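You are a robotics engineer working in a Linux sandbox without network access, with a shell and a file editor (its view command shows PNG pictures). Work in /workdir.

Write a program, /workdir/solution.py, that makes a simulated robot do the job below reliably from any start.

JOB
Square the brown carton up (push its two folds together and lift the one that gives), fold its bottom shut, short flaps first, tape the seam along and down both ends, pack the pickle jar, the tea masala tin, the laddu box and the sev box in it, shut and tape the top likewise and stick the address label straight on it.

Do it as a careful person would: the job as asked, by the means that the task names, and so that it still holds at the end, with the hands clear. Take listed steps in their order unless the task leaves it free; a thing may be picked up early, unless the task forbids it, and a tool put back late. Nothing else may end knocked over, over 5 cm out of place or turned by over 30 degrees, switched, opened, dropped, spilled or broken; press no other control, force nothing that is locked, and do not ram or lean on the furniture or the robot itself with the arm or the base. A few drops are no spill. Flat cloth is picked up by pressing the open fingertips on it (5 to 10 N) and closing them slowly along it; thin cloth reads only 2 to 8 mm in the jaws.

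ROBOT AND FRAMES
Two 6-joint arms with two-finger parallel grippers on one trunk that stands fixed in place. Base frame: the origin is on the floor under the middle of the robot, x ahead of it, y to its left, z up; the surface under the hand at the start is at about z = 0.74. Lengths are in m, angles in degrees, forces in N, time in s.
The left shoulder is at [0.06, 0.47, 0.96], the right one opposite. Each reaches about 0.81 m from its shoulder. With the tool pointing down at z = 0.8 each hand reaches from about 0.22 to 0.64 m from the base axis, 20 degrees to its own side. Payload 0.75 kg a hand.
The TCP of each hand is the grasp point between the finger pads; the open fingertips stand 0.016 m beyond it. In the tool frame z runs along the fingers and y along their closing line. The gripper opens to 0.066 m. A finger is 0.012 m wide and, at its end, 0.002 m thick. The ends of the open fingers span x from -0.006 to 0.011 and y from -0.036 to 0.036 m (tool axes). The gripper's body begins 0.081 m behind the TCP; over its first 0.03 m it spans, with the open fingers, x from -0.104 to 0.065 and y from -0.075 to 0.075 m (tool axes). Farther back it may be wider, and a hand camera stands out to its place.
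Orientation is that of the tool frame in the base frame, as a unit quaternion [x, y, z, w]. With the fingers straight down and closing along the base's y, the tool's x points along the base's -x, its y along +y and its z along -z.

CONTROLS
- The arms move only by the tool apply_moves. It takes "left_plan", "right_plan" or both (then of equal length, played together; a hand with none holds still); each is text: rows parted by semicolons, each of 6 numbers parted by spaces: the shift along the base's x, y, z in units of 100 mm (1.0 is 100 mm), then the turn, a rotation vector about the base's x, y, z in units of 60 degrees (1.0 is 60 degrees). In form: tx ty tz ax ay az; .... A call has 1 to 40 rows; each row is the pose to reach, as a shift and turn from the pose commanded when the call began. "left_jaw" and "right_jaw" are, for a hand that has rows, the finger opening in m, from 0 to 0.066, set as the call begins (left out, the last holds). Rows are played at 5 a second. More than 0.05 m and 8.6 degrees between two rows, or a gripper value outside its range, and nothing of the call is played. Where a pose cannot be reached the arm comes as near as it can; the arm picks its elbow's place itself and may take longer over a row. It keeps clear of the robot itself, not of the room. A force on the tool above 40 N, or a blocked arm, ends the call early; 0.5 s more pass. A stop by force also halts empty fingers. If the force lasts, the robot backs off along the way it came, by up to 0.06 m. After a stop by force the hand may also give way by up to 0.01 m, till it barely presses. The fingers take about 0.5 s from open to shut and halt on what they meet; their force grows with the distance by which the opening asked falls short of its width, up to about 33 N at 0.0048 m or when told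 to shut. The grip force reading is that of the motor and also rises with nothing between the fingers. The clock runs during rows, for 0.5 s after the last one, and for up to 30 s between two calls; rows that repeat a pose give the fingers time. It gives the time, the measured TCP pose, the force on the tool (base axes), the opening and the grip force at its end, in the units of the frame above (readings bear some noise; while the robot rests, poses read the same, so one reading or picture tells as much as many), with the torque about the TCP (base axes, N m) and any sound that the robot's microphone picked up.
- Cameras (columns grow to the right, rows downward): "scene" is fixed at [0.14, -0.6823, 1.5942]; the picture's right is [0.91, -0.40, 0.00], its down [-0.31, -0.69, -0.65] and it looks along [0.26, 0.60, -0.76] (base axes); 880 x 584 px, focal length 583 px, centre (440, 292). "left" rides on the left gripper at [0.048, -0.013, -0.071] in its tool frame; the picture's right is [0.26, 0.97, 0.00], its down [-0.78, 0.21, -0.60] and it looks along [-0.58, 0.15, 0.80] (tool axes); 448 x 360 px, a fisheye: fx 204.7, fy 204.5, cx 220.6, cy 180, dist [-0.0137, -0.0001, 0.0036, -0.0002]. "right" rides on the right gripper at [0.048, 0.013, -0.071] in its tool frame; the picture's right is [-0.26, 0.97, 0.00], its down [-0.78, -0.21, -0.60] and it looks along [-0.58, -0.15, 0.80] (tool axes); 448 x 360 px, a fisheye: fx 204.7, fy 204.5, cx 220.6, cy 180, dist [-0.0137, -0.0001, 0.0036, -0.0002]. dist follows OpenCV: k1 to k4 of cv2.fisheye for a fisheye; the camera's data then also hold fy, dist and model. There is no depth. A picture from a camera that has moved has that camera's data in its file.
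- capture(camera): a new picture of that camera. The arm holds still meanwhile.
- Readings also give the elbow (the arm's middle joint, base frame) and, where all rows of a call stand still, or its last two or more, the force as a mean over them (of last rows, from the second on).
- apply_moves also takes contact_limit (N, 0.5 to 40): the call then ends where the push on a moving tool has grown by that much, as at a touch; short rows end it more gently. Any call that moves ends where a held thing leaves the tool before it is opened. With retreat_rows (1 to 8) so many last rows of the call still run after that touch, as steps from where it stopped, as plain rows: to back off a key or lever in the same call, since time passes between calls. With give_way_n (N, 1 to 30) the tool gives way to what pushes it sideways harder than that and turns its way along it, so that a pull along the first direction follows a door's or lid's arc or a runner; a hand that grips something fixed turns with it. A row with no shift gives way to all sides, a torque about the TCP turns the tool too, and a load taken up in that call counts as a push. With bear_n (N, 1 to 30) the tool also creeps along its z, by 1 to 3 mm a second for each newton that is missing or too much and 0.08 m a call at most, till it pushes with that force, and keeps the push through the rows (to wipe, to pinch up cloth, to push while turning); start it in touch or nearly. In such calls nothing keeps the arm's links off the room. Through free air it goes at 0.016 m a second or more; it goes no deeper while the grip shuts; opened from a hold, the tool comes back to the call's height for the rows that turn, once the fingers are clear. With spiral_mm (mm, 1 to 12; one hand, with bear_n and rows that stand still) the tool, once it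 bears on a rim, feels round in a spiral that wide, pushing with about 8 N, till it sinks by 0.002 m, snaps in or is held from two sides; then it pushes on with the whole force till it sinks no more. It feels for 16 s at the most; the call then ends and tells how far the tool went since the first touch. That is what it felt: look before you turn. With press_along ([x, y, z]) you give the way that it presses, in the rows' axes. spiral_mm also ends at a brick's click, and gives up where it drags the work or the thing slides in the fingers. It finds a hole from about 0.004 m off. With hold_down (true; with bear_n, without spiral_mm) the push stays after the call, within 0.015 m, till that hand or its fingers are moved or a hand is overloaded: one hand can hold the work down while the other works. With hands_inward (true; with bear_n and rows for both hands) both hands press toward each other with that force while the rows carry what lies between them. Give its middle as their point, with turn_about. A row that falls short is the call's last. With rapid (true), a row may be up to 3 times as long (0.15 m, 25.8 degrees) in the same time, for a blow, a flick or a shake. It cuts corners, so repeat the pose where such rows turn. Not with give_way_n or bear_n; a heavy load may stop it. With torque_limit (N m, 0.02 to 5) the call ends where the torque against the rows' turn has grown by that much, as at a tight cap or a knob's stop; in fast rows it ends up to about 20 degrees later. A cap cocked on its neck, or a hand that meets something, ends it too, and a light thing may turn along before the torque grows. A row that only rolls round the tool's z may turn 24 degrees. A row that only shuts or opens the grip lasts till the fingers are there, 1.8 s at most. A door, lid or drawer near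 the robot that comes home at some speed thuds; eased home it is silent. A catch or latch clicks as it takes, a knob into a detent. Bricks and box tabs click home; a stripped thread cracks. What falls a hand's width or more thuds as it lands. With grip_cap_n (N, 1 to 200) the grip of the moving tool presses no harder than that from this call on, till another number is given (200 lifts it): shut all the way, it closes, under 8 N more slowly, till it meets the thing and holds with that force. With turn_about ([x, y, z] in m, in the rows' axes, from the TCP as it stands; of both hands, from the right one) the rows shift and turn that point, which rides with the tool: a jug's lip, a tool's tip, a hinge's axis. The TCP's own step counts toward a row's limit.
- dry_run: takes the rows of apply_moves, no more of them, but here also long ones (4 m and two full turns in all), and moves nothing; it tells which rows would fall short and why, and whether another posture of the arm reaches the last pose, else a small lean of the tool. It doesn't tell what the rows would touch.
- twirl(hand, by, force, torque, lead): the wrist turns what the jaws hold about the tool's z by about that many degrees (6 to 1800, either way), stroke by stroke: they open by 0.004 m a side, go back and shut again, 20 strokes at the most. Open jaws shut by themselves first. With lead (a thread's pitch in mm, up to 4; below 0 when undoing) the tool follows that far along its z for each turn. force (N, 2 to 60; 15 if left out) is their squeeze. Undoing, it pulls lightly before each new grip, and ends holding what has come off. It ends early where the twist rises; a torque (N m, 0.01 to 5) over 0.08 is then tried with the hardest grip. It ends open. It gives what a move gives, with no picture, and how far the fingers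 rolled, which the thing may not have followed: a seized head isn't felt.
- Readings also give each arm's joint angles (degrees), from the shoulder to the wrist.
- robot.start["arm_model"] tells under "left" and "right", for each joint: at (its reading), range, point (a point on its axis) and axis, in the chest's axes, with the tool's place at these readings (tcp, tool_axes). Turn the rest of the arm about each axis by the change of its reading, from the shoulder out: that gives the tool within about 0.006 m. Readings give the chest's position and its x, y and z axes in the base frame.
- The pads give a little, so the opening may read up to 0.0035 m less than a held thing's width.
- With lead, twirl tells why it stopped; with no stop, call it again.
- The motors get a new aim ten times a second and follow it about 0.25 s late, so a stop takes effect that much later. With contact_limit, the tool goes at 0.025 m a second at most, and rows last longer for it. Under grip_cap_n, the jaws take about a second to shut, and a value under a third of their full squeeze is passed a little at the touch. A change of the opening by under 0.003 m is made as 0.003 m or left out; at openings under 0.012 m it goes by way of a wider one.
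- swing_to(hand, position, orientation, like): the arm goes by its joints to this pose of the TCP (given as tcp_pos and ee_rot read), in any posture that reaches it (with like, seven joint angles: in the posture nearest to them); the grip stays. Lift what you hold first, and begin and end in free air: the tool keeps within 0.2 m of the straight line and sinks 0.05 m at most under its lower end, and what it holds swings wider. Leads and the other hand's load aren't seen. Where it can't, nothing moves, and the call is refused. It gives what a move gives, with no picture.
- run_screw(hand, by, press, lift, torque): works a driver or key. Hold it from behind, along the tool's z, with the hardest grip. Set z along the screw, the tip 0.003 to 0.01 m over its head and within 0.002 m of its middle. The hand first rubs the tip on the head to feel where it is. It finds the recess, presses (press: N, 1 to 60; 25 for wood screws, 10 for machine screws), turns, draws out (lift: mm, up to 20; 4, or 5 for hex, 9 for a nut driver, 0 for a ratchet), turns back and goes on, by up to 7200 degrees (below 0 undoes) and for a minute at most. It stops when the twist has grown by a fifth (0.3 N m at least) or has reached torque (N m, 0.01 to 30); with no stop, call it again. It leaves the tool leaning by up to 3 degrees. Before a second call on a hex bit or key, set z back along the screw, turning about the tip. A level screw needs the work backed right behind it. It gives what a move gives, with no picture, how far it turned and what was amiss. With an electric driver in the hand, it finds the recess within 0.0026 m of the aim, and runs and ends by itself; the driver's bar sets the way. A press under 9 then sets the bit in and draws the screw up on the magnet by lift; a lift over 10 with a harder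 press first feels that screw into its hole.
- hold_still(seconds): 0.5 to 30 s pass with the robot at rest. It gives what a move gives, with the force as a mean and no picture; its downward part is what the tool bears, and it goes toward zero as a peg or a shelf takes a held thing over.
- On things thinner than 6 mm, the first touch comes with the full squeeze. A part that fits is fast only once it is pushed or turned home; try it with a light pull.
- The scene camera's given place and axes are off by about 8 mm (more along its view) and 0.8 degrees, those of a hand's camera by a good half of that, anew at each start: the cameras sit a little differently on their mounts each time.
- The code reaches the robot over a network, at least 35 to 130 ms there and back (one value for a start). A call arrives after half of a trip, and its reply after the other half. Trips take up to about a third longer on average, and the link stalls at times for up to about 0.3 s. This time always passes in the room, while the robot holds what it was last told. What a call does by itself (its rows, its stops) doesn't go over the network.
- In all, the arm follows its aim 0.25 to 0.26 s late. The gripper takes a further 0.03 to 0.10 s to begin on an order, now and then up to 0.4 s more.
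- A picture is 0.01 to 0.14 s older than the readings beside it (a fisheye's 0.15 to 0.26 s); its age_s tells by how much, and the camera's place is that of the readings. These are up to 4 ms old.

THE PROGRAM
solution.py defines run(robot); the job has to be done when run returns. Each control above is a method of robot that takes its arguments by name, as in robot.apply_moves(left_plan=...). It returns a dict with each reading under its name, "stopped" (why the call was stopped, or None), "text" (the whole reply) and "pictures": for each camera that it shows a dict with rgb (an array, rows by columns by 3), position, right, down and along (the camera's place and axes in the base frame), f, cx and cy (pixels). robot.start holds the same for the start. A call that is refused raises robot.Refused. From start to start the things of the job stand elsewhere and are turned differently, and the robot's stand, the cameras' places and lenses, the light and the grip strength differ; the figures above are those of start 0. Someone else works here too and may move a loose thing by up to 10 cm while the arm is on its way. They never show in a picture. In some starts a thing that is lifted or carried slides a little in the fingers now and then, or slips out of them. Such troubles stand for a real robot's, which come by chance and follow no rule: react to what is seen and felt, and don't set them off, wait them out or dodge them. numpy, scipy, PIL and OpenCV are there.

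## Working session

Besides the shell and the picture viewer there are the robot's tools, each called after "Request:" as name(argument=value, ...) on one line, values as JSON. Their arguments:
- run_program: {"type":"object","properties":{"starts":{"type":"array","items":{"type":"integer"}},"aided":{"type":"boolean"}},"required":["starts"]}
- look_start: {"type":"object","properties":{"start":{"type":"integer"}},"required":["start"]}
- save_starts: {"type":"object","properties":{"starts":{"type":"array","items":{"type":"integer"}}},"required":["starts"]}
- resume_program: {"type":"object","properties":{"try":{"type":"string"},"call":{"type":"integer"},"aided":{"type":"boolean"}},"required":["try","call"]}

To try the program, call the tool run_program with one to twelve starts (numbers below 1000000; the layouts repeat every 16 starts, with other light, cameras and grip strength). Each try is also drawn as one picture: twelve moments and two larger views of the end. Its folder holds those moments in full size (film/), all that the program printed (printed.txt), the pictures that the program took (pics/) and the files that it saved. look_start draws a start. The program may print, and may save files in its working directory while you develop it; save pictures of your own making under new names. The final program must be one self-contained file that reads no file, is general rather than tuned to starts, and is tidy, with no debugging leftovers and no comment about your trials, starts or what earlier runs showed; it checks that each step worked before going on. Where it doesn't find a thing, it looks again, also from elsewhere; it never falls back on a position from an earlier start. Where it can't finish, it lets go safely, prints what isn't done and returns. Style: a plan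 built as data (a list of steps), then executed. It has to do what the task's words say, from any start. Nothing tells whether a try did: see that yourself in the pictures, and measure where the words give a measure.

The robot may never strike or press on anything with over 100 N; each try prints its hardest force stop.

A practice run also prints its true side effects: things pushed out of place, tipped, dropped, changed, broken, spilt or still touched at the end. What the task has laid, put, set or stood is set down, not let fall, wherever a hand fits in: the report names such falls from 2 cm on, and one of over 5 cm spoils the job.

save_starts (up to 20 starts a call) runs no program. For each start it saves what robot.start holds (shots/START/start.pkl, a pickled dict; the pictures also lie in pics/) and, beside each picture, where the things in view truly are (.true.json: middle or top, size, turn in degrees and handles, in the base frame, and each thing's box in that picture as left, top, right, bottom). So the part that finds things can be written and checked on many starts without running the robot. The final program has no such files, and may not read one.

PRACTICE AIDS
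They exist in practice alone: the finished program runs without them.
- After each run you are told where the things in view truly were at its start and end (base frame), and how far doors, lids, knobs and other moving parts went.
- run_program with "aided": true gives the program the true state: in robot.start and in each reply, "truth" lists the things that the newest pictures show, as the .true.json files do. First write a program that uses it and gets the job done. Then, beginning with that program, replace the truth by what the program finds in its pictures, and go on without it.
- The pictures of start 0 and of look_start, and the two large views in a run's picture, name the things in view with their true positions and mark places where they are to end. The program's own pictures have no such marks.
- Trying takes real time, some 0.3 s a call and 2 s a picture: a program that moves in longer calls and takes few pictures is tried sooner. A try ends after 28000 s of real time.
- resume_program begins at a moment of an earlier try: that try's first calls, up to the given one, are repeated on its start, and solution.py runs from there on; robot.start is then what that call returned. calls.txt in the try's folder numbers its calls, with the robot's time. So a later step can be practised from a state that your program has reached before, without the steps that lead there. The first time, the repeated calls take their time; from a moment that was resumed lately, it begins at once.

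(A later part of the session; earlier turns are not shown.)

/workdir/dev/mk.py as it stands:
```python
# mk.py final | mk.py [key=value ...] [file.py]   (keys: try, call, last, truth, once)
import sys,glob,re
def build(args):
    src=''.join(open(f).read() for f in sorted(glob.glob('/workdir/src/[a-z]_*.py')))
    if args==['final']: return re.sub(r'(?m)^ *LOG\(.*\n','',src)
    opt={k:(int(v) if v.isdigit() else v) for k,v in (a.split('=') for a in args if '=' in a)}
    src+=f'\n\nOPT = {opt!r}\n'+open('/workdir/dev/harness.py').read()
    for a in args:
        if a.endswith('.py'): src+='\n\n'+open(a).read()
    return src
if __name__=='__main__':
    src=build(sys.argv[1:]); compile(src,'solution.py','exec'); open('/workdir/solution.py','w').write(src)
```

```bash
cd /workdir; python3 dev/mk.py; cat src/a_base.py src/b_arm.py src/c_rig.py
```

```text
"""Squares up a flat carton, tapes its bottom, packs it, tapes its top and labels it."""
from collections import namedtuple
from contextlib import suppress
from functools import cached_property
from itertools import product

import cv2
import numpy as np
from scipy import ndimage
from scipy.optimize import least_squares
from scipy.spatial.transform import Rotation

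TABLE = 0.74
X, Y, Z = np.eye(3)
HANDS = ("left", "right")


class Failure(Exception):
    """Something did not work."""


class Slipped(Failure):
    """A held thing has left the hand."""


# ---------------------------------------------------------------- geometry

def vec(*values):
    return np.array(values, float)


def unit(v):
    return np.asarray(v, float) / np.linalg.norm(v)


def cos_sin(degrees):
    return np.cos(np.radians(degrees)), np.sin(np.radians(degrees))


def ramp(value, low, high):
    return np.clip((value - low) / (high - low), 0, 1)


def rotation(vector):
    return cv2.Rodrigues(np.array(vector, float))[0]


def turn(axis, degrees):
    return rotation(unit(axis) * np.radians(degrees))


def rotvec(matrix):
    return Rotation.from_matrix(matrix).as_rotvec()


def wrap(degrees, period=360.0):
    return (degrees + period / 2) % period - period / 2


def heading(v):
    return np.degrees(np.arctan2(v[1], v[0]))


class Pose:
    """A rigid frame: origin p and axes R (columns)."""

    def __init__(self, p=(0, 0, 0), R=None):
        self.p = np.array(p, float)
        self.R = np.eye(3) if R is None else np.array(R, float)

    def __matmul__(self, other):
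        if isinstance(other, Pose):
            return Pose(self.p + self.R @ other.p, self.R @ other.R)
        return np.asarray(other, float) @ self.R.T + self.p

    def inv(self):
        return Pose(-self.R.T @ self.p, self.R.T)

    def shifted(self, by):
        return Pose(self.p + by, self.R)

    def ahead(self, distance):
        return Pose(self.p + distance * self.R[:, 2], self.R)

    def turned(self, axis, degrees, about=None):
        about = self.p if about is None else about
        R = turn(axis, degrees)
        return Pose(about + R @ (self.p - about), R @ self.R)

    def nudged(self, six):
        return Pose(self.p + six[:3], rotation(six[3:6]) @ self.R)

    def to(self, other):
        return np.r_[other.p - self.p, rotvec(other.R @ self.R.T)]

    def gap(self, other):
        six = self.to(other)
        return np.linalg.norm(six[:3]), np.degrees(np.linalg.norm(six[3:]))


def flat_pose(x, y, yaw, z=TABLE):
    return Pose((x, y, z), turn(Z, yaw))


def tool(point, along, closing):
    """The tool frame at a point, its fingers along one direction and closing along another."""
    z = unit(along)
    y = unit(closing - np.dot(closing, z) * z)
    return Pose(point, np.column_stack([np.cross(y, z), y, z]))


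class Solid:
    """A block, its edges along z rounded or not, and the colour by which it is known in pictures."""

    SQUARE = np.array([(1, 1), (-1, 1), (-1, -1), (1, -1)])
    CIRCLE = 1.008 * np.column_stack(cos_sin(np.arange(9, 360, 18)))

    def __init__(self, pose, half, rounding=0.0, colour=None):
        self.pose, self.half, self.rounding, self.colour = pose, np.array(half, float), rounding, colour

    def placed(self, pose):
        return Solid(pose @ self.pose, self.half, self.rounding, self.colour)

    def ring(self):
        """The corners of its cross-section."""
        corners = (self.half[:2] - self.rounding) * self.SQUARE
        return np.repeat(corners, 5, 0) + self.rounding * self.CIRCLE if self.rounding else corners

    def corners(self):
        ring = self.ring()
        return self.pose @ np.column_stack([np.tile(ring, (2, 1)), np.repeat([-self.half[2], self.half[2]], len(ring))])

    def distance(self, points):
        out = np.abs((points - self.pose.p) @ self.pose.R) - self.half
        if self.rounding:
            out[..., :2] = np.linalg.norm(np.maximum(out[..., :2] + self.rounding, 0), axis=-1, keepdims=True) * (1, 0) - self.rounding
        return np.linalg.norm(np.maximum(out, 0), axis=-1) + np.minimum(out.max(-1), 0)

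    def range(self, eye, rays):
        """How far each ray from the eye runs till it meets the solid."""
        half = self.half - self.rounding * vec(0.15, 0.15, 0)
        start, along = self.pose.inv() @ eye, rays @ self.pose.R + 1e-12
        crossings = np.stack([-half - start, half - start])[:, None] / along
        enter, leave = crossings.min(0).max(-1), crossings.max(0).min(-1)
        return np.where((enter < leave) & (enter > 0), enter, np.inf)

    def outline(self, eye, pitch):
        """Marks, in the solid's own frame, along the edges that bound it as it is seen from the eye."""
        ring, height, eye = self.ring(), self.half[2], self.pose.inv() @ eye
        sides = np.roll(ring, -1, 0) - ring
        facing = ((eye[:2] - ring) * sides[:, ::-1]) @ (1, -1) > 0
        edges = [(vec(*corner, end * height), vec(*side, 0)) for end in (-1, 1)
                 for corner, side, seen in zip(ring, sides, facing) if seen != (end * eye[2] > height)]
        edges += [(vec(*corner, -height), 2 * height * Z) for corner in ring[facing != np.roll(facing, 1)]]
        marks = []
        for start, run in edges:
            length = np.linalg.norm(run)
            count = int(length / pitch + 1) if length > 0.005 else 0
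            marks += [(point, run / length, -point) for point in start + np.outer(np.arange(count) + 0.5, run) / max(count, 1)]
        return np.array(marks).reshape(-1, 3, 3)


def block(middle, size, colour=None):
    return Solid(Pose(middle), np.array(size) / 2, colour=colour)


def drum(middle, radius, height, colour=None):
    return Solid(Pose(middle), (radius, radius, height / 2), radius, colour)


# ---------------------------------------------------------------- cameras

class View:
    """A picture with its lens and the pose of its camera."""

    def __init__(self, picture):
        self.rgb = np.asarray(picture["rgb"])
        axes = np.column_stack([picture["right"], picture["down"], picture["along"]])
        self.pose = Pose(picture["position"], Rotation.from_matrix(axes).as_matrix())
        self.focal = vec(picture["f"], picture.get("fy", picture["f"]))
        self.centre = vec(picture["cx"], picture["cy"]) - 0.5
        self.dist = np.asarray(picture["dist"]) if picture.get("model") == "fisheye" else None
        rim = cv2.morphologyEx((self.rgb.max(2) < 14).astype(np.uint8), cv2.MORPH_OPEN, np.ones((9, 9), np.uint8))
        self.hidden = cv2.dilate(np.pad(rim[1:-1, 1:-1], 1, constant_values=1), np.ones((7, 7), np.uint8))
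        self.evidences = {}

    @cached_property
    def colours(self):
        return colour_maps(self.rgb)

    def evidence(self, colour):
        """At half size: above 0 where the picture has that colour, below it where not, and about 0 where it is hidden."""
        if colour not in self.evidences:
            likeness = self.colours[colour]
            if colour in ("pink", "blue", "white"):
                likeness = np.maximum(likeness, filled(likeness > 0.4))
            unknown = (self.hidden > 0) | (self.rgb.min(2) > 250) & (colour != "white")
            full = np.where(unknown, -0.1, np.clip(2.5 * likeness - 0.7, -0.7, 1)).astype(np.float32)
            self.evidences[colour] = cv2.resize(full, None, fx=0.5, fy=0.5, interpolation=cv2.INTER_AREA)
        return self.evidences[colour]

    def shows(self, pixels):
        return sample(self.hidden, pixels) == 0

    def hide(self, balls):
        """Marks the part of the picture that balls (x, y, z and radius) cover as hidden."""
        for *middle, radius in balls:
            ray = middle - self.pose.p
            distance = np.linalg.norm(ray)
            if distance > 1.2 * radius and ray @ self.pose.R[:, 2] > 0:
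                across = tool(middle, ray, np.cross(ray, vec(0.36, 0.48, 0.8)))
                rim = across @ np.column_stack([Solid.CIRCLE * radius / np.sqrt(1 - (radius / distance) ** 2), np.zeros(20)])
                cv2.fillPoly(self.hidden, [np.clip(self.project(rim), -3e3, 3e3).round().astype(np.int32)], 1)

    def _bend(self, angle):
        return angle * (1 + sum(k * angle ** (2 * i + 2) for i, k in enumerate(self.dist)))

    def project(self, points, pose=None):
        q = (pose or self.pose).inv() @ points
        if self.dist is None:
            return q[..., :2] / np.maximum(q[..., 2:], 1e-3) * self.focal + self.centre
        r = np.maximum(np.linalg.norm(q[..., :2], axis=-1, keepdims=True), 1e-9)
        angle = np.minimum(np.arctan2(r, q[..., 2:]), 1.7)
        return q[..., :2] / r * self._bend(angle) * self.focal + self.centre

    def rays(self, pixels):
        m = (np.asarray(pixels, float) - self.centre) / self.focal
        if self.dist is None:
            d = np.concatenate([m, np.ones_like(m[..., :1])], -1)
        else:
            r = np.maximum(np.linalg.norm(m, axis=-1, keepdims=True), 1e-9)
            angle = r.copy()
            for _ in range(5):
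                angle += r - self._bend(angle)
            d = np.concatenate([m / r * np.sin(angle), np.cos(angle)], -1)
        return (d / np.linalg.norm(d, axis=-1, keepdims=True)) @ self.pose.R.T

    def on_level(self, pixels, z):
        d = self.rays(pixels)
        return self.pose.p + d * (z - self.pose.p[2]) / np.minimum(d[..., 2:], -1e-3)


# ---------------------------------------------------------------- arms

UPPER_ARM, FOREARM, HAND_LENGTH = vec(0.05955, 0, 0.3), 0.3, 0.1997
JOINT_RANGE = np.array([[-175, 175], [-104, 70], [2, 178], [-175, 175], [-105, 126], [-175, 175]], float)
TOOL_AXES = np.column_stack([-Z, Y, X])
SIDE = {"left": 1.0, "right": -1.0}
HAND_CORNERS = np.array([(x, y, z) for x in (-0.104, 0.065) for y in (-0.075, 0.075) for z in (-0.081, -0.16)]
                        + [(0, -0.036, 0.016), (0, 0.036, 0.016)])


def other(hand):
    return HANDS[1 - HANDS.index(hand)]


def shoulder(hand):
    return vec(0.06, 0.47 * SIDE[hand], 0.96)


def chain(hand, q):
    """The points and axes of the six joints, and the tool's pose, at joint angles q."""
    s = -SIDE[hand]
    R = turn(Z, s * q[0])
    axes = [s * Z, R[:, 1], R[:, 1]]
    R = R @ turn(Y, q[1])
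    elbow = shoulder(hand) + R @ UPPER_ARM
    R = R @ turn(Y, q[2] - 90)
    wrist = elbow + FOREARM * R[:, 0]
    axes.append(s * R[:, 0])
    R = R @ turn(X, s * q[3])
    axes.append(R[:, 1])
    R = R @ turn(Y, q[4]) @ turn(X, s * q[5])
    axes.append(s * R[:, 0])
    points = np.array([shoulder(hand)] * 2 + [elbow] + [wrist] * 3)
    return points, np.array(axes), Pose(wrist + HAND_LENGTH * R[:, 0], R @ TOOL_AXES)


def joints_for(hand, pose):
    """Joint angles for a tool pose, with the wrist bent forward, and the reach to spare."""
    s = -SIDE[hand]
    d = pose.p - HAND_LENGTH * pose.R[:, 2] - shoulder(hand)
    upper = np.linalg.norm(UPPER_ARM)
    spare = upper + FOREARM - np.linalg.norm(d)
    span = min(np.linalg.norm(d), upper + FOREARM - 1e-6)
    lean = np.degrees(np.arctan2(UPPER_ARM[0], UPPER_ARM[2]))
    rise = np.degrees(np.arctan2(d[2], np.hypot(d[0], d[1])))
    at_shoulder = np.degrees(np.arccos((upper ** 2 + span ** 2 - FOREARM ** 2) / (2 * upper * span)))
    at_elbow = np.degrees(np.arccos((upper ** 2 + FOREARM ** 2 - span ** 2) / (2 * upper * FOREARM)))
    arm = [s * heading(d), 90 - rise - at_shoulder - lean, 180 - at_elbow + lean]
    W = (turn(Z, heading(d)) @ turn(Y, arm[1] + arm[2] - 90)).T @ pose.R @ TOOL_AXES.T
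    roll, twist = np.degrees(np.arctan2(W[1, 0], -W[2, 0])), np.degrees(np.arctan2(W[0, 1], W[0, 2]))
    bend = np.degrees(np.arccos(np.clip(W[0, 0], -1, 1)))
    return vec(*arm, s * roll, bend, s * twist), spare


def jacobian(hand, q, point=None):
    """How a point of the tool shifts and turns per degree of each joint."""
    points, axes, pose = chain(hand, q)
    return np.radians(np.c_[np.cross(axes, (pose.p if point is None else point) - points), axes].T)


class ArmErrors:
    """What lies between an arm's readings and the truth: the joints' zeros and the camera's seat."""

    SPREAD = np.r_[1.5, 0.4, 0.6, 3.0, 3.0, 4.0, [0.004] * 3, [0.008] * 3]

    def __init__(self, hand, values=None):
        self.hand = hand
        self.values = np.zeros(12) if values is None else values

    def true_pose(self, read, q):
        return chain(self.hand, q + self.values[:6])[2] @ chain(self.hand, q)[2].inv() @ read

    def read_pose(self, pose, q):
        return chain(self.hand, q - self.values[:6])[2] @ chain(self.hand, q)[2].inv() @ pose

    def true_camera(self, read, q):
        nominal = chain(self.hand, q)[2]
        return chain(self.hand, q + self.values[:6])[2] @ (nominal.inv() @ read).nudged(self.values[6:])


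# ---------------------------------------------------------------- room to move

FINGER_BALLS = [(0.002, 0.001, 0.012, 0.005)] + [
    (side * x, y, z, radius) for side in (-1, 1) for x, y, z, radius in
    ((0.005, 0.004, 0.0, 0.006), (0.01, 0.007, -0.017, 0.009), (0.016, 0.011, -0.04, 0.012), (0.014, 0.012, -0.063, 0.014))]
BODY_BALLS = ([(x, y, -0.098, 0.018) for x in (-0.012, 0.012) for y in (-0.058, -0.03, 0, 0.03, 0.058)]
              + [(0, 0, -0.125, 0.035), (0, 0, -0.16, 0.037), (0, 0, -0.2, 0.044)] + [(-0.045, 0, -0.125, 0.02)]
              + [(-0.081, y, z, 0.023) for y in (-0.008, 0.008) for z in (-0.104, -0.135)])
FINGERS = 2 * len(FINGER_BALLS)


def hand_balls(hand, width):
    """Balls (x, y, z and radius, in the tool's frame) that cover a hand; those of the fingers come first."""
    fingers = [(x, side * (y + width / 2), z, radius) for side in (-1, 1) for x, y, z, radius in FINGER_BALLS]
    return np.array(fingers + BODY_BALLS + [(0.05, -0.013 * SIDE[hand], z, 0.017) for z in (-0.083, -0.1)])


def arm_balls(hand, q, on_tool):
    points, _, pose = chain(hand, q)
    links = [(*(points[0] + t * (points[2] - points[0])), 0.045) for t in (0.6, 0.8, 1.0)]
    links += [(*(points[2] + t * (points[3] - points[2])), 0.036) for t in np.arange(1, 7) / 7]
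    return np.r_[np.c_[pose @ on_tool[:, :3], on_tool[:, 3]], links]


def apart(a, b):
    """The least gap between two sets of balls, or between each pair of two series of sets."""
    gaps = np.linalg.norm(a[..., :, None, :3] - b[..., None, :, :3], axis=-1) - a[..., :, None, 3] - b[..., None, :, 3]
    return gaps.min((-1, -2))


def friction_band(q):
    """How far each joint's order must lead its angle, in degrees, to move it backward and forward."""
    lever = (np.linalg.norm(UPPER_ARM) * np.sin(np.radians(q[1] + 11.2)) + FOREARM * np.sin(np.radians(q[1] + q[2]))) / 0.55
    half = vec(0.25, 0.4 + 1.0 * lever, 0.55, 0.22, 0.3, 0.2)
    middle = vec(0, -0.6 * lever, 0, 0, 0, 0)
    return middle - half, middle + half


AMPLE, CRAMPED = 0.02, -0.008

# A part of a hand's way: its poses, the opening of its jaws, the things its fingers may meet and those left out of account.
Leg = namedtuple("Leg", "poses width touch ignore", defaults=[(), ()])


class Rig:
    """Moves the two arms along paths given in true coordinates, and takes pictures."""
< truncated lines 369-374 >
....aim, self.wish, self.lead = {}, {}, {hand: np.zeros(6) for hand in HANDS}
        self.load = {hand: np.zeros((0, 4)) for hand in HANDS}
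        self.solids = {"table": [block((0.7, 0, TABLE - 0.1), (1.04, 2.0, 0.2))],
                       "trunk": [block((-0.1, 0, 0.63), (0.55, 1.4, 0.41))],
                       "leaflet": [block((0.1, 0, 0.15), (0.2, 0.5, 0.34)).placed(Pose((0.61, 0, TABLE), turn(Y, 30)))]}
        for hand in HANDS:
            self.sync(hand)

    def read(self, hand):
        return Pose(self.state[hand + "_tcp_pos"], Rotation.from_quat(self.state[hand + "_ee_rot"]).as_matrix())

    def joints(self, hand):
        return np.delete(np.array(self.state[hand + "_joint angles"], float), 2)

    def width(self, hand):
        return self.state[hand + "_width"]

    def force(self, hand):
        return np.array(self.state[hand + "_ft_force"], float)

    def pose(self, hand):
        """Where the tool truly is."""
        return self.errors[hand].true_pose(self.read(hand), self.joints(hand))

    def true_joints(self, hand):
        return self.wish[hand] + self.errors[hand].values[:6]

    def goal(self, hand):
        """Where the tool was last told to be."""
        return chain(hand, self.true_joints(hand))[2]

    def sync(self, hand):
        """Takes the arm's present place as the one it was told, so that the next move makes up for the rest."""
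        self.wish[hand] = joints_for(hand, self.read(hand))[0]
        self.aim[hand] = chain(hand, self.wish[hand] + self.lead[hand])[2]

    def move(self, left=None, right=None, speed=0.12, spin=35.0, jaws=None, rest=0, by_joints=False, free=True,
             **options):
        """Takes the hands through waypoints in step with each other.

        free names the hands that end in free air (True: all that move)."""
        ways = {hand: [way] if isinstance(way, Pose) else list(way)
                for hand, way in zip(HANDS, (left, right)) if way is not None}
        free = list(ways) if free is True else free or ()
        for hand in jaws or ():
            ways.setdefault(hand, [self.goal(hand)])
        count = max(len(way) for way in ways.values())
        ways = {hand: [self.goal(hand)] + way + [way[-1]] * (count - len(way)) for hand, way in ways.items()}
        rows = self._orders(self._paced(ways, min(speed / 5, 0.04), min(spin / 5, 7.0), by_joints))
        rows += [rows[-1]] * rest
        options.update({hand + "_jaw": float(np.clip(width, 0, 0.066)) for hand, width in (jaws or {}).items()})
        size = int(np.ceil(len(rows) / np.ceil(len(rows) / 40)))
        for first in range(0, len(rows), size):
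            self._play(rows[first:first + size], options)
        LOG('   mv', self.robot.n, *[(h[0], (self.goal(h).to(self.pose(h)) * np.repeat([1000, 57.3], 3)).round(0).astype(int).tolist(), self.force(h).round(0).astype(int).tolist()) for h in ways])
        for hand in free:
            self.sync(hand)

    def wait(self, seconds):
        self.state = self.robot.hold_still(seconds=seconds)

    def balls(self, hand, angles=None, width=None):
        """The balls that cover an arm and its load at each of a series of true joint angles."""
        angles = [self.true_joints(hand)] if angles is None else angles
        on_tool = np.r_[hand_balls(hand, self.width(hand) if width is None else width), self.load[hand]]
        return np.array([arm_balls(hand, q, on_tool) for q in angles])

    def gaps(self, balls, touch=(), ignore=()):
        """For each set of balls, its least gap to the things in the room. The fingers may touch some of them."""
        least = np.full(len(balls), 1.0)
        for name, solids in self.solids.items():
            part = balls[:, FINGERS:] if name in touch else balls
            for solid in solids if name not in ignore else ():
                least = np.minimum(least, (solid.distance(part[..., :3]) - part[..., 3]).min(1))
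        return least

    def leeway(self, hand, angles):
        """How many degrees true joint angles, and their readings, keep from the joints' limits."""
        both = np.array([angles, angles - self.errors[hand].values[:6]])
        return min((both - JOINT_RANGE[:, 0]).min(), (JOINT_RANGE[:, 1] - both).min())

    def ease(self, hand, poses):
        """The joint angles along poses, and how far they keep from all limits, reckoned as a length."""
        angles, spare = (np.array(part) for part in zip(*(joints_for(hand, pose) for pose in poses)))
        limits = min(self.leeway(hand, angles) - 2, angles[:, 4].min() - 15, 60 - np.abs(np.diff(angles, axis=0)).max(initial=0))
        return angles, min(spare.min() - 0.004, 0.002 * limits)

    def sweep(self, hand, leg):
        return self.balls(hand, self.ease(hand, leg.poses)[0], leg.width)

    def room(self, hand, legs, beside=None):
        """The least gap that an arm keeps along legs: to things, to its own limits and to the balls beside it."""
        least = AMPLE
        for leg in legs:
            angles, slack = self.ease(hand, leg.poses)
            if slack < 0:
                return slack - 0.1
            balls = self.balls(hand, angles, leg.width)
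            least = min(least, slack, self.gaps(balls, leg.touch, leg.ignore).min())
            if beside is not None:
                least = min(least, apart(balls[:, None], beside).min() - 0.012)
        return least - 0.002 * np.abs(angles[:, [3, 5]]).max() / 90

    def ranked(self, hand, options, legs, cost=None, beside=None):
        """A hand's options with their worth, best first. legs(hand, *option) gives the way that one stands for."""
        worths = [self.room(hand, legs(hand, *option), beside) - (cost(*option) if cost else 0) for option in options]
        return [(worths[i], options[i]) for i in np.argsort(worths)[::-1]]

    def choose(self, hand, options, legs, cost=None, beside=None):
        """The option that leaves a hand most room, beside the other arm as it stands or as given."""
        beside = self.balls(other(hand)) if beside is None else beside
        worth, option = self.ranked(hand, list(options), legs, cost, beside)[0]
        LOG('  choose', caller(), hand, round(worth, 4), option, explain(self, hand, legs(hand, *option), beside))
        if worth < CRAMPED:
            raise Failure(f"the {hand} hand has no room")
        return option

    def best_pair(self, options, legs, cost=None):
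        """The most room that both hands can have, also between them on their last legs, and the options that give it."""
        options = options if isinstance(options, dict) else dict.fromkeys(HANDS, list(options))
        best = [[(worth, option, self.sweep(hand, legs(hand, *option)[-1]))
                 for worth, option in self.ranked(hand, list(options[hand]), legs, cost)[:30]] for hand in HANDS]

        def least(a, b):
            return min(a[0], b[0], apart(a[2], b[2]).min() - 0.012)
        pair = max(product(*best), key=lambda pair: least(*pair) + 0.1 * (pair[0][0] + pair[1][0]))
        LOG('  choose', caller(), round(least(*pair), 4), [(round(p[0], 4), p[1], explain(self, h, legs(h, *p[1]))) for h, p in zip(HANDS, pair)])
        return least(*pair), {hand: choice[1] for hand, choice in zip(HANDS, pair)}

    def choose_pair(self, options, legs, cost=None):
        room, pair = self.best_pair(options, legs, cost)
        if room < CRAMPED:
            raise Failure("the hands have no room")
        return pair

    def back_off(self, *hands):
        """Takes hands a short way out of what they are at: backward and upward, as far as there is room for that."""
        def legs(hand, *direction):
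            return [Leg([self.goal(hand).shifted(distance * unit(direction)) for distance in (0.02, 0.045)], self.width(hand))]
        ways = {}
        for hand in hands:
            usual = unit(Z - self.goal(hand).R[:, 2])
            directions = [tuple(usual)] + [way for way in product((-1, 0, 1), (-1, 0, 1), (0, 0.5, 1.5)) if any(way)]
            best = self.ranked(hand, directions, legs, lambda *way: -0.01 * unit(way) @ usual, self.balls(other(hand)))[0][1]
            ways[hand] = legs(hand, *best)[0].poses[-1]
        self.move(**ways, speed=0.1)

    def travel(self, left=None, right=None, jaws=None, speed=0.25, spin=42.0, rest=0):
        """Takes the hands through free air to poses, round whatever stands in the way."""
        targets = {hand: pose for hand, pose in zip(HANDS, (left, right)) if pose is not None}
        widths = {hand: (jaws or {}).get(hand, self.width(hand)) for hand in HANDS}
        ends = {hand: (self.true_joints(hand), joints_for(hand, targets[hand])[0] if hand in targets
                       else self.true_joints(hand)) for hand in HANDS}
        for routes in self._routes(ends, widths):
            ways = {hand: [chain(hand, q)[2] for q in routes[hand][1:]] for hand in targets}
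            return self.move(**ways, jaws=jaws, speed=speed, spin=spin, rest=rest, by_joints=True)
        raise Failure("there is no free way for the " + " and ".join(targets) + " arm")

    def _routes(self, ends, widths):
        """Series of joint angles from start to end for both arms that keep clear of everything."""
        dice = np.random.default_rng(0)

        def sweep(hand, route):
            share = np.linspace(0, 1, 13)[:, None]
            return self.balls(hand, np.concatenate([a + share * (b - a) for a, b in zip(route, route[1:])]), widths[hand])

        def clear(gaps, *sweeps):
            gone = np.r_[0, np.cumsum(sum(np.linalg.norm(np.diff(balls[:, 0], axis=0), axis=1) for balls in sweeps))]
            first, last = (min(0.7 * gap, gap - 0.003) for gap in gaps[[0, -1]])
            return (gaps >= np.minimum(np.minimum(first + 0.12 * gone, last + 0.12 * (gone[-1] - gone)), 0.022)).all()

        def detours(hand):
            start, end = ends[hand]
            yield [start, start + (end - start) / 3, end + (start - end) / 3, end]
            if np.abs(end - start).max() > 1.0:
                for size in np.linspace(0.03, 0.25, 150):
                    vias = []
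                    for q, far in ((start, end), (end, start)):
                        pose = chain(hand, q + dice.uniform(0, 0.3) * (far - q) * dice.integers(2))[2]
                        pose = pose.shifted(size * (dice.normal(size=3) * 0.4 + Z * dice.random())).ahead(-size * dice.random())
                        angles, slack = self.ease(hand, [pose])
                        vias += [angles[0]] if slack > 0.004 else []
                    if len(vias) == 2:
                        yield [start, *vias, end]

        found = {hand: [] for hand in HANDS}
        sources = {hand: detours(hand) for hand in HANDS}
        for _ in range(150):
            for hand in HANDS:
                route = next(sources[hand], None)
                balls = None if route is None else sweep(hand, route)
                if route is not None and clear(self.gaps(balls), balls):
                    found[hand].append((route, balls))
                    for partner, others in found[other(hand)][:6]:
                        if clear(apart(balls, others) - 0.015, balls, others):
                            yield {hand: route, other(hand): partner}

    def _paced(self, ways, stride, swing, by_joints):
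        """True joint angles at even paces along the ways."""
        dense = {hand: [way[0]] for hand, way in ways.items()}
        for hand, way in ways.items():
            q = self.true_joints(hand)
            for b in way[1:]:
                start, q = q, joints_for(hand, b)[0]
                parts = np.linspace(0, 1, 25)[1:] if by_joints else [1.0]
                dense[hand] += [chain(hand, start + t * (q - start))[2] if t < 1 else b for t in parts]
        costs = np.max([[max(a.gap(b)[0] / stride, a.gap(b)[1] / swing, 1e-6) for a, b in zip(way, way[1:])]
                        for way in dense.values()], axis=0)
        clock = np.r_[0, np.cumsum(costs)]
        ticks = np.linspace(0, clock[-1], int(np.ceil(clock[-1])) + 1)[1:]
        paces = {hand: [self.true_joints(hand)] for hand in ways}
        for place in np.interp(ticks, clock, np.arange(len(clock))):
            for hand, way in dense.items():
                i = min(int(place), len(way) - 2)
                pose = way[i].nudged((place - i) * way[i].to(way[i + 1]))
                q, spare = joints_for(hand, pose)
                if spare < 0.001 or self.leeway(hand, q) < 0 or np.abs(q - paces[hand][-1]).max() > 45:
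                    LOG('   path', hand, q.round(0), round(spare, 4))
                    raise Failure(f"the {hand} arm can't follow its path")
                paces[hand].append(q)
        return paces

    def _orders(self, paces):
        """Rows of (pose to order, angles wished, lead), with each joint led by what its friction takes."""
        rows = [{hand: (self.aim[hand], self.wish[hand], self.lead[hand]) for hand in paces}]
        for k in range(1, len(next(iter(paces.values())))):
            row = {}
            for hand, angles in paces.items():
                wish = angles[k] - self.errors[hand].values[:6]
                lead = np.clip(rows[-1][hand][2] + 4 * (angles[k] - angles[k - 1]), *friction_band(wish))
                row[hand] = (chain(hand, wish + lead)[2], wish, lead)
            last = rows[-1]
            parts = int(np.max([np.array(last[hand][0].gap(row[hand][0])) / (0.048, 8.3) for hand in row])) + 1
            rows += [{hand: (last[hand][0].nudged(t * last[hand][0].to(row[hand][0])), *row[hand][1:]) for hand in row}
                     for t in np.arange(1, parts + 1) / parts]
        return rows[1:]

    def _play(self, rows, options):
        scale = np.repeat([10.0, 3 / np.pi], 3)
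        plans = {hand + "_plan": ";".join(" ".join(f"{v:.5f}" for v in self.aim[hand].to(row[hand][0]) * scale)
                                          for row in rows) for hand in rows[0]}
        self.state = self.robot.apply_moves(**plans, **options)
        stopped = self.state["stopped"] or ("out of reach" if "out of reach" in self.state["text"] else None)
        for hand, last in rows[-1].items():
            self.aim[hand], self.wish[hand], self.lead[hand] = last
            if stopped:
                self.lead[hand] = np.zeros(6)
                self.sync(hand)
        if stopped:
            raise (Slipped if "left the tool" in stopped else Failure)("a move was " + stopped.split(";")[0])

    def view(self, camera):
        view = View(self.robot.capture(camera=camera)["pictures"][camera])
        if camera in HANDS:
            view.read, view.joints = view.pose, self.joints(camera)
            view.pose = self.errors[camera].true_camera(view.read, view.joints)
        for hand in HANDS:
            q = self.joints(hand) + self.errors[hand].values[:6]
            view.hide(arm_balls(hand, q, hand_balls(hand, self.width(hand))) + (0, 0, 0, 0.004))
        return view
```

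```bash
cd /workdir; cat src/d_sight.py src/e_flat.py src/f_carton.py
```

```text
# ---------------------------------------------------------------- finding shapes in pictures

def colour_maps(rgb):
    """For each colour that things are known by, how well each pixel shows it, from 0 to 1."""
    smooth = cv2.GaussianBlur(rgb.astype(np.float32), (0, 0), 0.7)
    r, g, b = np.moveaxis(np.log(smooth + 8), 2, 0)
    rg, gb = r - g, g - b
    glare = ramp(smooth[..., 0], 240, 254)
    table = ramp(rg, 0.04, 0.0) * ramp(2 * gb - rg, -0.02, 0.08)
    cast = np.average(r - b, weights=table * ramp(smooth[..., 1], 100, 130) * ramp(smooth[..., 1], 240, 220) + 1e-9)
    warmth = np.maximum(ramp(1.5 * rg + gb + 0.12 * glare, 0.02, 0.56) * ramp(gb, -0.02, 0.08),
                        0.8 * glare * ramp(r - b - max(cast + 0.04, 0), 0.0, 0.12))
    return {"card": warmth * ramp(gb, 0.62, 0.4) * ramp(rg, 0.75, 0.5),
            "table": table,
            "red": ramp(rg - 0.8 * np.abs(gb), 0.15, 0.7),
            "orange": ramp(gb, 0.2, 0.75) * ramp(rg + 0.15 * glare, 0.05, 0.25),
            "green": ramp(-rg, 0.12, 0.55) * ramp(gb, -0.05, 0.1),
            "pink": ramp(rg - gb, 0.03, 0.35) * ramp(gb, 0.08, -0.02) * ramp(rg, 0.9, 0.6),
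            "blue": ramp(b - r, 0.2, 0.8) * ramp(gb, 0.0, -0.15),
            "white": ramp(smooth.min(2), 90, 230),
            "dark": ramp(smooth[..., 0], 150, 60) * ramp(b - r, -0.15, 0.0),
            "light": np.log(smooth.sum(2) + 40)}


def filled(mask):
    """The mask with each of its patches filled out to its hull, so that print on a thing counts as part of it."""
    patches = cv2.morphologyEx(mask.astype(np.uint8), cv2.MORPH_CLOSE, np.ones((5, 5), np.uint8))
    for patch in cv2.findContours(patches, cv2.RETR_EXTERNAL, cv2.CHAIN_APPROX_SIMPLE)[0]:
        cv2.fillConvexPoly(patches, cv2.convexHull(patch), 1)
    return patches


def sample(image, pixels):
    return ndimage.map_coordinates(image, [pixels[..., 1], pixels[..., 0]], order=1, mode="nearest")


def placed(marks, pose):
    """Marks (rows of a point, the tangent there and the inward direction) taken into a frame."""
    return np.stack([pose @ marks[:, 0], marks[:, 1] @ pose.R.T, marks[:, 2] @ pose.R.T], 1)


def trace(view, image, marks, reach, kind="fall"):
    """Looks across each mark for a fall of the image toward the outer side, a step either way or a thin valley.

    Returns the pixel found, the normal there and the strength of the find: 0 if there is none, -1 if it is hidden."""
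    at = view.project(marks[:, 0])
    tangent = view.project(marks[:, 0] + 0.001 * marks[:, 1]) - at
    tangent /= np.linalg.norm(tangent, axis=1, keepdims=True) + 1e-9
    normal = tangent[:, ::-1] * vec(1, -1)
    inward = view.project(marks[:, 0] + 0.001 * marks[:, 2]) - at
    normal *= np.where((normal * inward).sum(1) > 0, -1.0, 1.0)[:, None]
    steps = np.arange(-reach - 4, reach + 4.01, 0.5)
    across = at[:, None] + steps[None, :, None] * normal[:, None]
    profile = np.mean([sample(image, across + k * tangent[:, None]) for k in (-2, -1, 0, 1, 2)], axis=0)
    if kind == "valley":
        response = ndimage.gaussian_filter1d(profile, 3.0, order=2, axis=1) * 30
    else:
        response = -ndimage.gaussian_filter1d(profile, 2.0, order=1, axis=1) * 6
        response = np.abs(response) if kind == "step" else response
    weighted = response * (np.abs(steps) <= reach) * (1 - 0.4 * (steps / reach) ** 2)
    best = np.clip(weighted.argmax(1), 1, len(steps) - 2)
    low, mid, high = (response[np.arange(len(best)), best + k] for k in (-1, 0, 1))
    offset = steps[best] + 0.5 * np.clip(0.5 * (low - high) / np.minimum(low - 2 * mid + high, -1e-9), -1, 1)
    found = at + offset[:, None] * normal
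    strength = np.where((mid >= low) & (mid >= high) & view.shows(found), np.maximum(mid, 0), 0.0)
    return found, normal, np.where(view.shows(at), strength, -1.0)


def overlap(views, solids):
    """How much of the pictures the solids account for: pixels of their colour count for them, others against."""
    solids = [solid for solid in solids if solid.colour]
    corners = [solid.corners() for solid in solids]
    colours = list(dict.fromkeys(solid.colour for solid in solids))
    total = 0.0
    for view in views:
        pixels = np.clip(8 * view.project(np.concatenate(corners)) - 4, -3e4, 3e4).astype(np.int32)
        painted = np.zeros(view.evidence(colours[0]).shape, np.uint8)
        for solid, points in zip(solids, np.split(pixels, np.cumsum([len(c) for c in corners]))):
            cv2.fillConvexPoly(painted, cv2.convexHull(points), 1 + colours.index(solid.colour), shift=4)
        total += sum(view.evidence(colour)[painted == 1 + i].sum() for i, colour in enumerate(colours))
    return total


def climb(score, values, steps):
    """Betters the values one at a time, in ever smaller steps."""
    values, best = np.array(values, float), score(values)
    for size in (1.0, 0.5, 0.25, 0.12):
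        for _ in range(8):
            before = best
            for move in np.r_[np.diag(steps), -np.diag(steps)] * size:
                trial = score(values + move)
                if trial > best:
                    values, best = values + move, trial
            if best == before:
                break
    return values, best


def edge_finds(view, solids, reach):
    """Where the picture shows the solids' edges: (solid's index, its marks, pixels, normals, weights) for each."""
    finds = []
    for index, solid in enumerate(solids):
        marks = solid.outline(view.pose.p, 0.008) if solid.colour else []
        if not len(marks):
            continue
        point, tangent, inward = np.moveaxis(placed(marks, solid.pose), 1, 0)
        outward = np.cross(tangent, point - view.pose.p)
        outward *= -np.sign((outward * inward).sum(1, keepdims=True)) / np.linalg.norm(outward, axis=1, keepdims=True)
        rays = point + 0.003 * outward - view.pose.p
        depth = np.linalg.norm(rays, axis=1)
        behind = np.array([each.range(view.pose.p, rays / depth[:, None]) - depth for each in solids])
        alike = behind[[each.colour == solid.colour for each in solids]].min(0)
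        for chosen, image, kind, weight in (
                (np.isinf(alike) & (behind.min(0) > -0.01), view.colours[solid.colour], "fall", 1.0),
                (np.isfinite(alike) & (alike > 0.012), view.colours["light"], "step", 0.5)):
            if chosen.any():
                found, normal, strength = trace(view, image, placed(marks[chosen], solid.pose), reach, kind)
                weights = np.where(strength < 0, np.nan, weight * ramp(strength, 0.03, 0.12))
                finds.append((index, marks[chosen, 0], found, normal, weights))
    return finds


def fit_edges(views, build, values, spread, reaches=(7, 4, 2.5)):
    """Adjusts the values from which solids are built till their edges lie on those in the pictures.

    Returns them, with the share of the edges in sight that were found in place."""
    first, values = np.array(values, float), np.array(values, float)
    for reach in reaches:
        finds = [edge_finds(view, build(values), reach) for view in views]
        if not all(finds):
            return values, 0.0
        found, normal, weights = ([np.concatenate([f[k] for f in each]) for each in finds] for k in (2, 3, 4))
        weights = np.concatenate(weights)

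        def gaps(trial):
            solids = build(trial)
            return np.concatenate([
                ((view.project(np.concatenate([solids[f[0]].pose @ f[1] for f in each])) - pixels) * normals).sum(1)
                for view, each, pixels, normals in zip(views, finds, found, normal)])
        values = least_squares(lambda trial: np.r_[gaps(trial) * np.nan_to_num(weights), (trial - first) / spread],
                               values, loss="cauchy", f_scale=reach / 3, x_scale=spread, max_nfev=8).x
    in_place = (np.abs(gaps(values)) < 2.0) & (weights > 0.2)
    return values, in_place.sum() / max(np.isfinite(weights).sum(), 12)


# ---------------------------------------------------------------- the flat carton and the calibration on it

LENGTH, WIDTH, HEIGHT, FLAP, BOARD = 0.21, 0.14, 0.096, 0.07, 0.004


def from_above(view, image, z, centre, half, pitch):
    """The image laid on a level, rows along x and columns along y; 0 outside the picture."""
    xs, ys = (centre[i] + np.arange(-half[i], half[i] + 1e-9, pitch) for i in (0, 1))
    points = np.stack(np.broadcast_arrays(xs[:, None], ys[None, :], z), -1)
    pixels = view.project(points).astype(np.float32)
    return cv2.remap(image.astype(np.float32), pixels[..., 0], pixels[..., 1], cv2.INTER_LINEAR), points


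def along(segments):
    """Marks along segments, each given by its start, its end and the inward direction."""
    marks = []
    for a, b, inward in segments:
        length = np.linalg.norm(b - a)
        marks += [(a + (b - a) * t / length, (b - a) / length, inward)
                  for t in np.linspace(0.004, length - 0.004, int(length / 0.008))]
    return np.array(marks)


def flat_marks():
    """The outline and the creases of the flat carton's upper layer; x runs along it from the short wall."""
    def at(u, v):
        return vec(u, v, min(0.0125, 0.0076 + (u + 0.175) / 28))
    edges = [(at(-0.1746, -0.044), at(-0.1746, 0.044), X), (at(0.175, -0.044), at(0.175, 0.044), -X)]
    lines = []
    for s in (-1, 1):
        edges += [(at(-0.172, s * 0.1145), at(-0.038, s * 0.1145), -s * Y),
                  (at(-0.032, s * 0.118), at(0.172, s * 0.118), -s * Y),
                  (at(-0.172, s * 0.05), at(-0.172, s * 0.114), X),
                  (at(0.1717, s * 0.05), at(0.1717, s * 0.118), -X)]
        lines += [(at(-0.172, s * 0.0439), at(-0.038, s * 0.0439), Y),
                  (at(-0.032, s * 0.0478), at(0.172, s * 0.0478), Y),
                  (at(-0.035, s * 0.05), at(-0.035, s * 0.112), X)]
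    return along(edges), along(lines)


def search_flat(view):
    """The flat carton's rough pose by its colour and size, and how well they match (1 at best)."""
    pitch = 0.006
    evidence = (2 * view.colours["card"] - 1) * (1 - view.hidden)
    plan, points = from_above(view, evidence, TABLE + 0.01, (0.42, 0.0), (0.45, 0.55), pitch)
    grid = np.stack(np.meshgrid(*[np.arange(-40, 41) * pitch] * 2, indexing="ij"), -1)
    best = (-1.0, None)
    for yaw in range(-140, -39, 4):
        outside = (np.abs(grid @ turn(Z, yaw)[:2, :2]) - (0.175, 0.117)).max(-1)
        template = (outside < 0).astype(np.float32) - ((outside > 0) & (outside < 0.025))
        score = cv2.filter2D(plan, -1, template / np.abs(template).sum(), borderType=cv2.BORDER_CONSTANT)
        i, j = np.unravel_index(score.argmax(), score.shape)
        if score[i, j] > best[0]:
            best = (score[i, j], flat_pose(*points[i, j, :2], yaw))
    return best[1], best[0]


def resect_flat(view, carton):
    """The camera's pose in the flat carton's frame and that pose's covariance, or None."""
    edges, lines = (placed(marks, carton) for marks in flat_marks())
    rgb, first = view.rgb.astype(np.float32), view.pose
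    for reach in (18, 12, 7, 4, 3, 2.5):
        if reach > 3:
            finds = [(edges, *trace(view, view.colours["card"], edges, reach), 0.1)]
        else:
            finds = [(edges, *trace(view, rgb[..., 0] - 0.5 * rgb[..., 2], edges, reach), 12),
                     (lines, *trace(view, rgb.mean(2), lines, reach, "valley"), 3)]
        marks, found, normal = (np.concatenate([f[k][f[3] > f[4]] for f in finds]) for k in range(3))

        def misfit(six):
            gaps = ((view.project(marks[:, 0], first.nudged(six)) - found) * normal).sum(1)
            return np.r_[gaps, six * np.repeat([12, 3], 3) * reach]
        fit = least_squares(misfit, first.to(view.pose), loss="cauchy", f_scale=reach / 6, x_scale=0.01)
        view.pose = first.nudged(fit.x)
    seen, view.pose = view.pose, first
    if (np.abs(fit.fun[:-6]) < 0.7).sum() < 110:
        return None
    axes = np.kron(np.eye(2), carton.R)
    return carton.inv() @ seen, axes.T @ np.linalg.inv(fit.jac.T @ fit.jac) @ axes * 0.25


def solve_errors(sightings, carton):
    """The errors of both arms and the carton's pose that explain the sightings, and each one's misfit."""
    floor = np.diag([0.0004 ** 2] * 3 + [0.0012 ** 2] * 3)
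    weights = [np.linalg.inv(np.linalg.cholesky(s["covariance"] + floor)) for s in sightings]

    def unpack(x):
        errors = {hand: ArmErrors(hand, x[12 * i:12 * i + 12] * ArmErrors.SPREAD) for i, hand in enumerate(HANDS)}
        return errors, carton.nudged(vec(x[24], x[25], 0, 0, 0, 5 * x[26]) * 0.05)

    def misfit(x):
        errors, pose = unpack(x)
        return np.concatenate([w @ s["camera"].to(pose.inv() @ errors[s["hand"]].true_camera(s["read"], s["joints"]))
                               for w, s in zip(weights, sightings)] + [x])
    fit = least_squares(misfit, np.zeros(27), loss="soft_l1", f_scale=2.0, max_nfev=25)
    return *unpack(fit.x), np.linalg.norm(fit.fun[:-27].reshape(-1, 6), axis=1)


def sight_flat(view, hand):
    rough, score = search_flat(view)
    result = resect_flat(view, rough) if score > 0.35 else None
    if result is None:
        return None
    return dict(hand=hand, read=view.read, joints=view.joints, camera=result[0], covariance=result[1], rough=rough)


def survey_poses(hand, target, mount):
    """Tool poses that look at a target from many sides and so tell most about the arm's errors, and some to spare."""
    gaze = mount.R @ unit(vec(0, -0.3, 1))
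    toward = heading(target - shoulder(hand))
    choices = []
    for lean, swing, roll, distance in np.array(np.meshgrid(
            (10, 30, 50), range(-120, 121, 40), range(-120, 121, 30), (0.22, 0.3))).reshape(4, -1).T:
        R = turn(Z, toward + swing) @ turn(Y, 90 - lean) @ turn(X, roll - swing) @ TOOL_AXES
        pose = Pose(target - R @ (distance * gaze + mount.p), R)
        q, spare = joints_for(hand, pose)
        body = pose @ HAND_CORNERS
        if (spare > 0.02 and abs(q[3]) < 80 and abs(q[5]) < 125 and 25 < q[4] < 105 and (R @ gaze)[2] < -0.7
                and body[:, 2].min() > 0.87 and (body[:, 0] - 0.5 * (body[:, 2] - TABLE)).max() < 0.48
                and body[:, 0].min() > 0.17):
            effect = np.c_[jacobian(hand, q, pose @ mount.p), np.kron(np.eye(2), R)] * ArmErrors.SPREAD
            choices.append((pose, q, effect / np.repeat([0.0015, 0.003], 3)[:, None]))
    known, chosen = np.eye(12), []
    for _ in range(min(16, len(choices))):
        choice = choices.pop(int(np.argmax([np.linalg.slogdet(known + c[2].T @ c[2])[1] for c in choices])))
        known += choice[2].T @ choice[2]
        chosen.append(choice)
    return [c[0] for c in sorted(chosen[:7], key=lambda c: c[1][5] + 0.5 * c[1][3]) + chosen[7:]]


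def parked(hand):
    return tool(vec(0.33, 0.43 * SIDE[hand], 1.02), -Z, Y)


# ---------------------------------------------------------------- the erected carton

WALLS = ("near", "far", "left", "right")
FLAPS = tuple(wall + " flap" for wall in WALLS)
PANELS = WALLS + FLAPS + tuple(wall + " foot" for wall in WALLS)
HINGES = vec(0.048, 0.048, 0.044, 0.044)
PANEL_HALVES = np.array([(span / 2 + BOARD / 2, BOARD / 2, hinge) for span, hinge in zip((LENGTH, LENGTH, WIDTH, WIDTH), HINGES)]
                        + [(span / 2 - 0.003, BOARD / 2, FLAP / 2) for span in (LENGTH, LENGTH, WIDTH, WIDTH)] * 2)


class Carton(namedtuple("Carton", "x y yaw corner near far left right roll under lift", defaults=[0.0] * 7)):
    """The carton on the table. Its x runs along it toward the robot's right, its z toward the end being worked on.

    corner is the angle between two walls (90: square); near, far, left and right are the angles of the flaps at the
    working end and under is that of the other four (90: shut). With a roll of 0 it stands, working end up; with
    one of 90 it lies, that end toward the robot."""

    def but(self, **changes):
        return self._replace(**changes)

    def toward(self, end, share):
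        return Carton(*(np.array(self) + share * (np.array(end) - np.array(self))))

    def shut(self):
        return Carton(*self[:3], *[90.0] * 5, *self[8:])

    @property
    def is_shut(self):
        return self == self.shut()

    def flipped(self):
        """The same lying carton, reckoned from its other end."""
        return Carton(self.x, self.y, self.yaw, 180 - self.corner, *[self.under] * 4, self.roll + 180, 90.0)

    @cached_property
    def _panels(self):
        """The middles and axes of walls and flaps in the carton's frame; y points out of a panel's outer face."""
        c, s = cos_sin(self.corner)
        out = np.array([-Y, Y, (-s, c, 0), (s, -c, 0)])
        along = out[:, [1, 0, 2]] * (1, -1, 0)
        walls = np.array([(-c * WIDTH, -s * WIDTH, 0), (c * WIDTH, s * WIDTH, 0), -X * LENGTH, X * LENGTH]) / 2 + out * BOARD / 2
        middles, axes = [walls], [np.stack([along, out, np.tile(Z, (4, 1))], 2)]
        for end, angles in ((Z, self[4:8]), (-Z, [self.under] * 4)):
            c, s = cos_sin(np.array(angles)[:, None])
            middles.append(walls + HINGES[:, None] * end + FLAP / 2 * (end * c - out * s))
            axes.append(np.stack([along * end[2], out * c + end * s, end * c - out * s], 2))
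        return np.concatenate(middles), np.concatenate(axes)

    @cached_property
    def pose(self):
        R = turn(Z, self.yaw) @ turn(X, self.roll)
        middles, axes = self._panels
        lowest = (middles @ R[2] - (np.abs(R[2] @ axes) * PANEL_HALVES).sum(1)).min()
        return Pose((self.x, self.y, TABLE + self.lift - lowest), R)

    @property
    def top(self):
        """The frame in the middle of the working end, on the level of the long flaps' hinges."""
        return self.pose.ahead(HINGES[0])

    def panel(self, name):
        return self.pose @ Pose(*(part[PANELS.index(name)] for part in self._panels))

    def flap(self, wall, angle=None):
        """The frame on the hinge of a flap of the working end, z toward its free edge."""
        return (self if angle is None else self.but(**{wall: angle})).panel(wall + " flap").ahead(-FLAP / 2)

    def solids(self):
        middles, axes = self._panels
        return [Solid(Pose(p, R), half, colour="card") for p, R, half in zip(self.pose @ middles, self.pose.R @ axes, PANEL_HALVES)]

    def points(self):
        """Points spread over all its panels."""
        grid = np.array(list(product(np.linspace(-1, 1, 7), [0], np.linspace(-1, 1, 4))))
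        return np.concatenate([solid.pose @ (grid * solid.half) for solid in self.solids()])


def roam(views, carton):
    """The carton, shifted and turned to where it accounts for most of the pictures."""
    shifts = np.arange(-0.12, 0.121, 0.03)
    places = np.array(carton[:3]) + list(product(shifts, shifts, range(-45, 46, 15)))
    return max((Carton(*place, *carton[3:]) for place in places), key=lambda each: overlap(views, each.solids()))


def track_carton(views, guesses, rigid=False):
    """The carton as the pictures show it, starting from the likeliest of the guesses, and how well it fits."""
    steps = vec(0.02, 0.02, 8, 8, 20, 20, 20, 20)

    def varied(carton, values):
        return Carton(*values, *carton[len(values):])

    def search(guess):
        def score(values):
            carton = varied(guess, values)
            strain = np.abs((np.array(carton[:8]) - guess[:8]) / steps) @ (0, 0, 0, 4, 4, 4, 4, 4)
            return overlap(views, carton.solids()) - strain - 50 * max(max(carton[4:8]) - 92, 0)
        free = 3 if rigid or guess.is_shut else 8
        values, best = climb(score, np.r_[climb(score, guess[:3], steps[:3])[0], guess[3:free]], steps[:free])
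        return best, free, varied(guess, values)
    _, free, rough = max(search(guess) for guess in guesses)
    values, quality = fit_edges(views, lambda values: varied(rough, values).solids(), rough[:free], steps[:free] / 3)
    return varied(rough, values), quality
```

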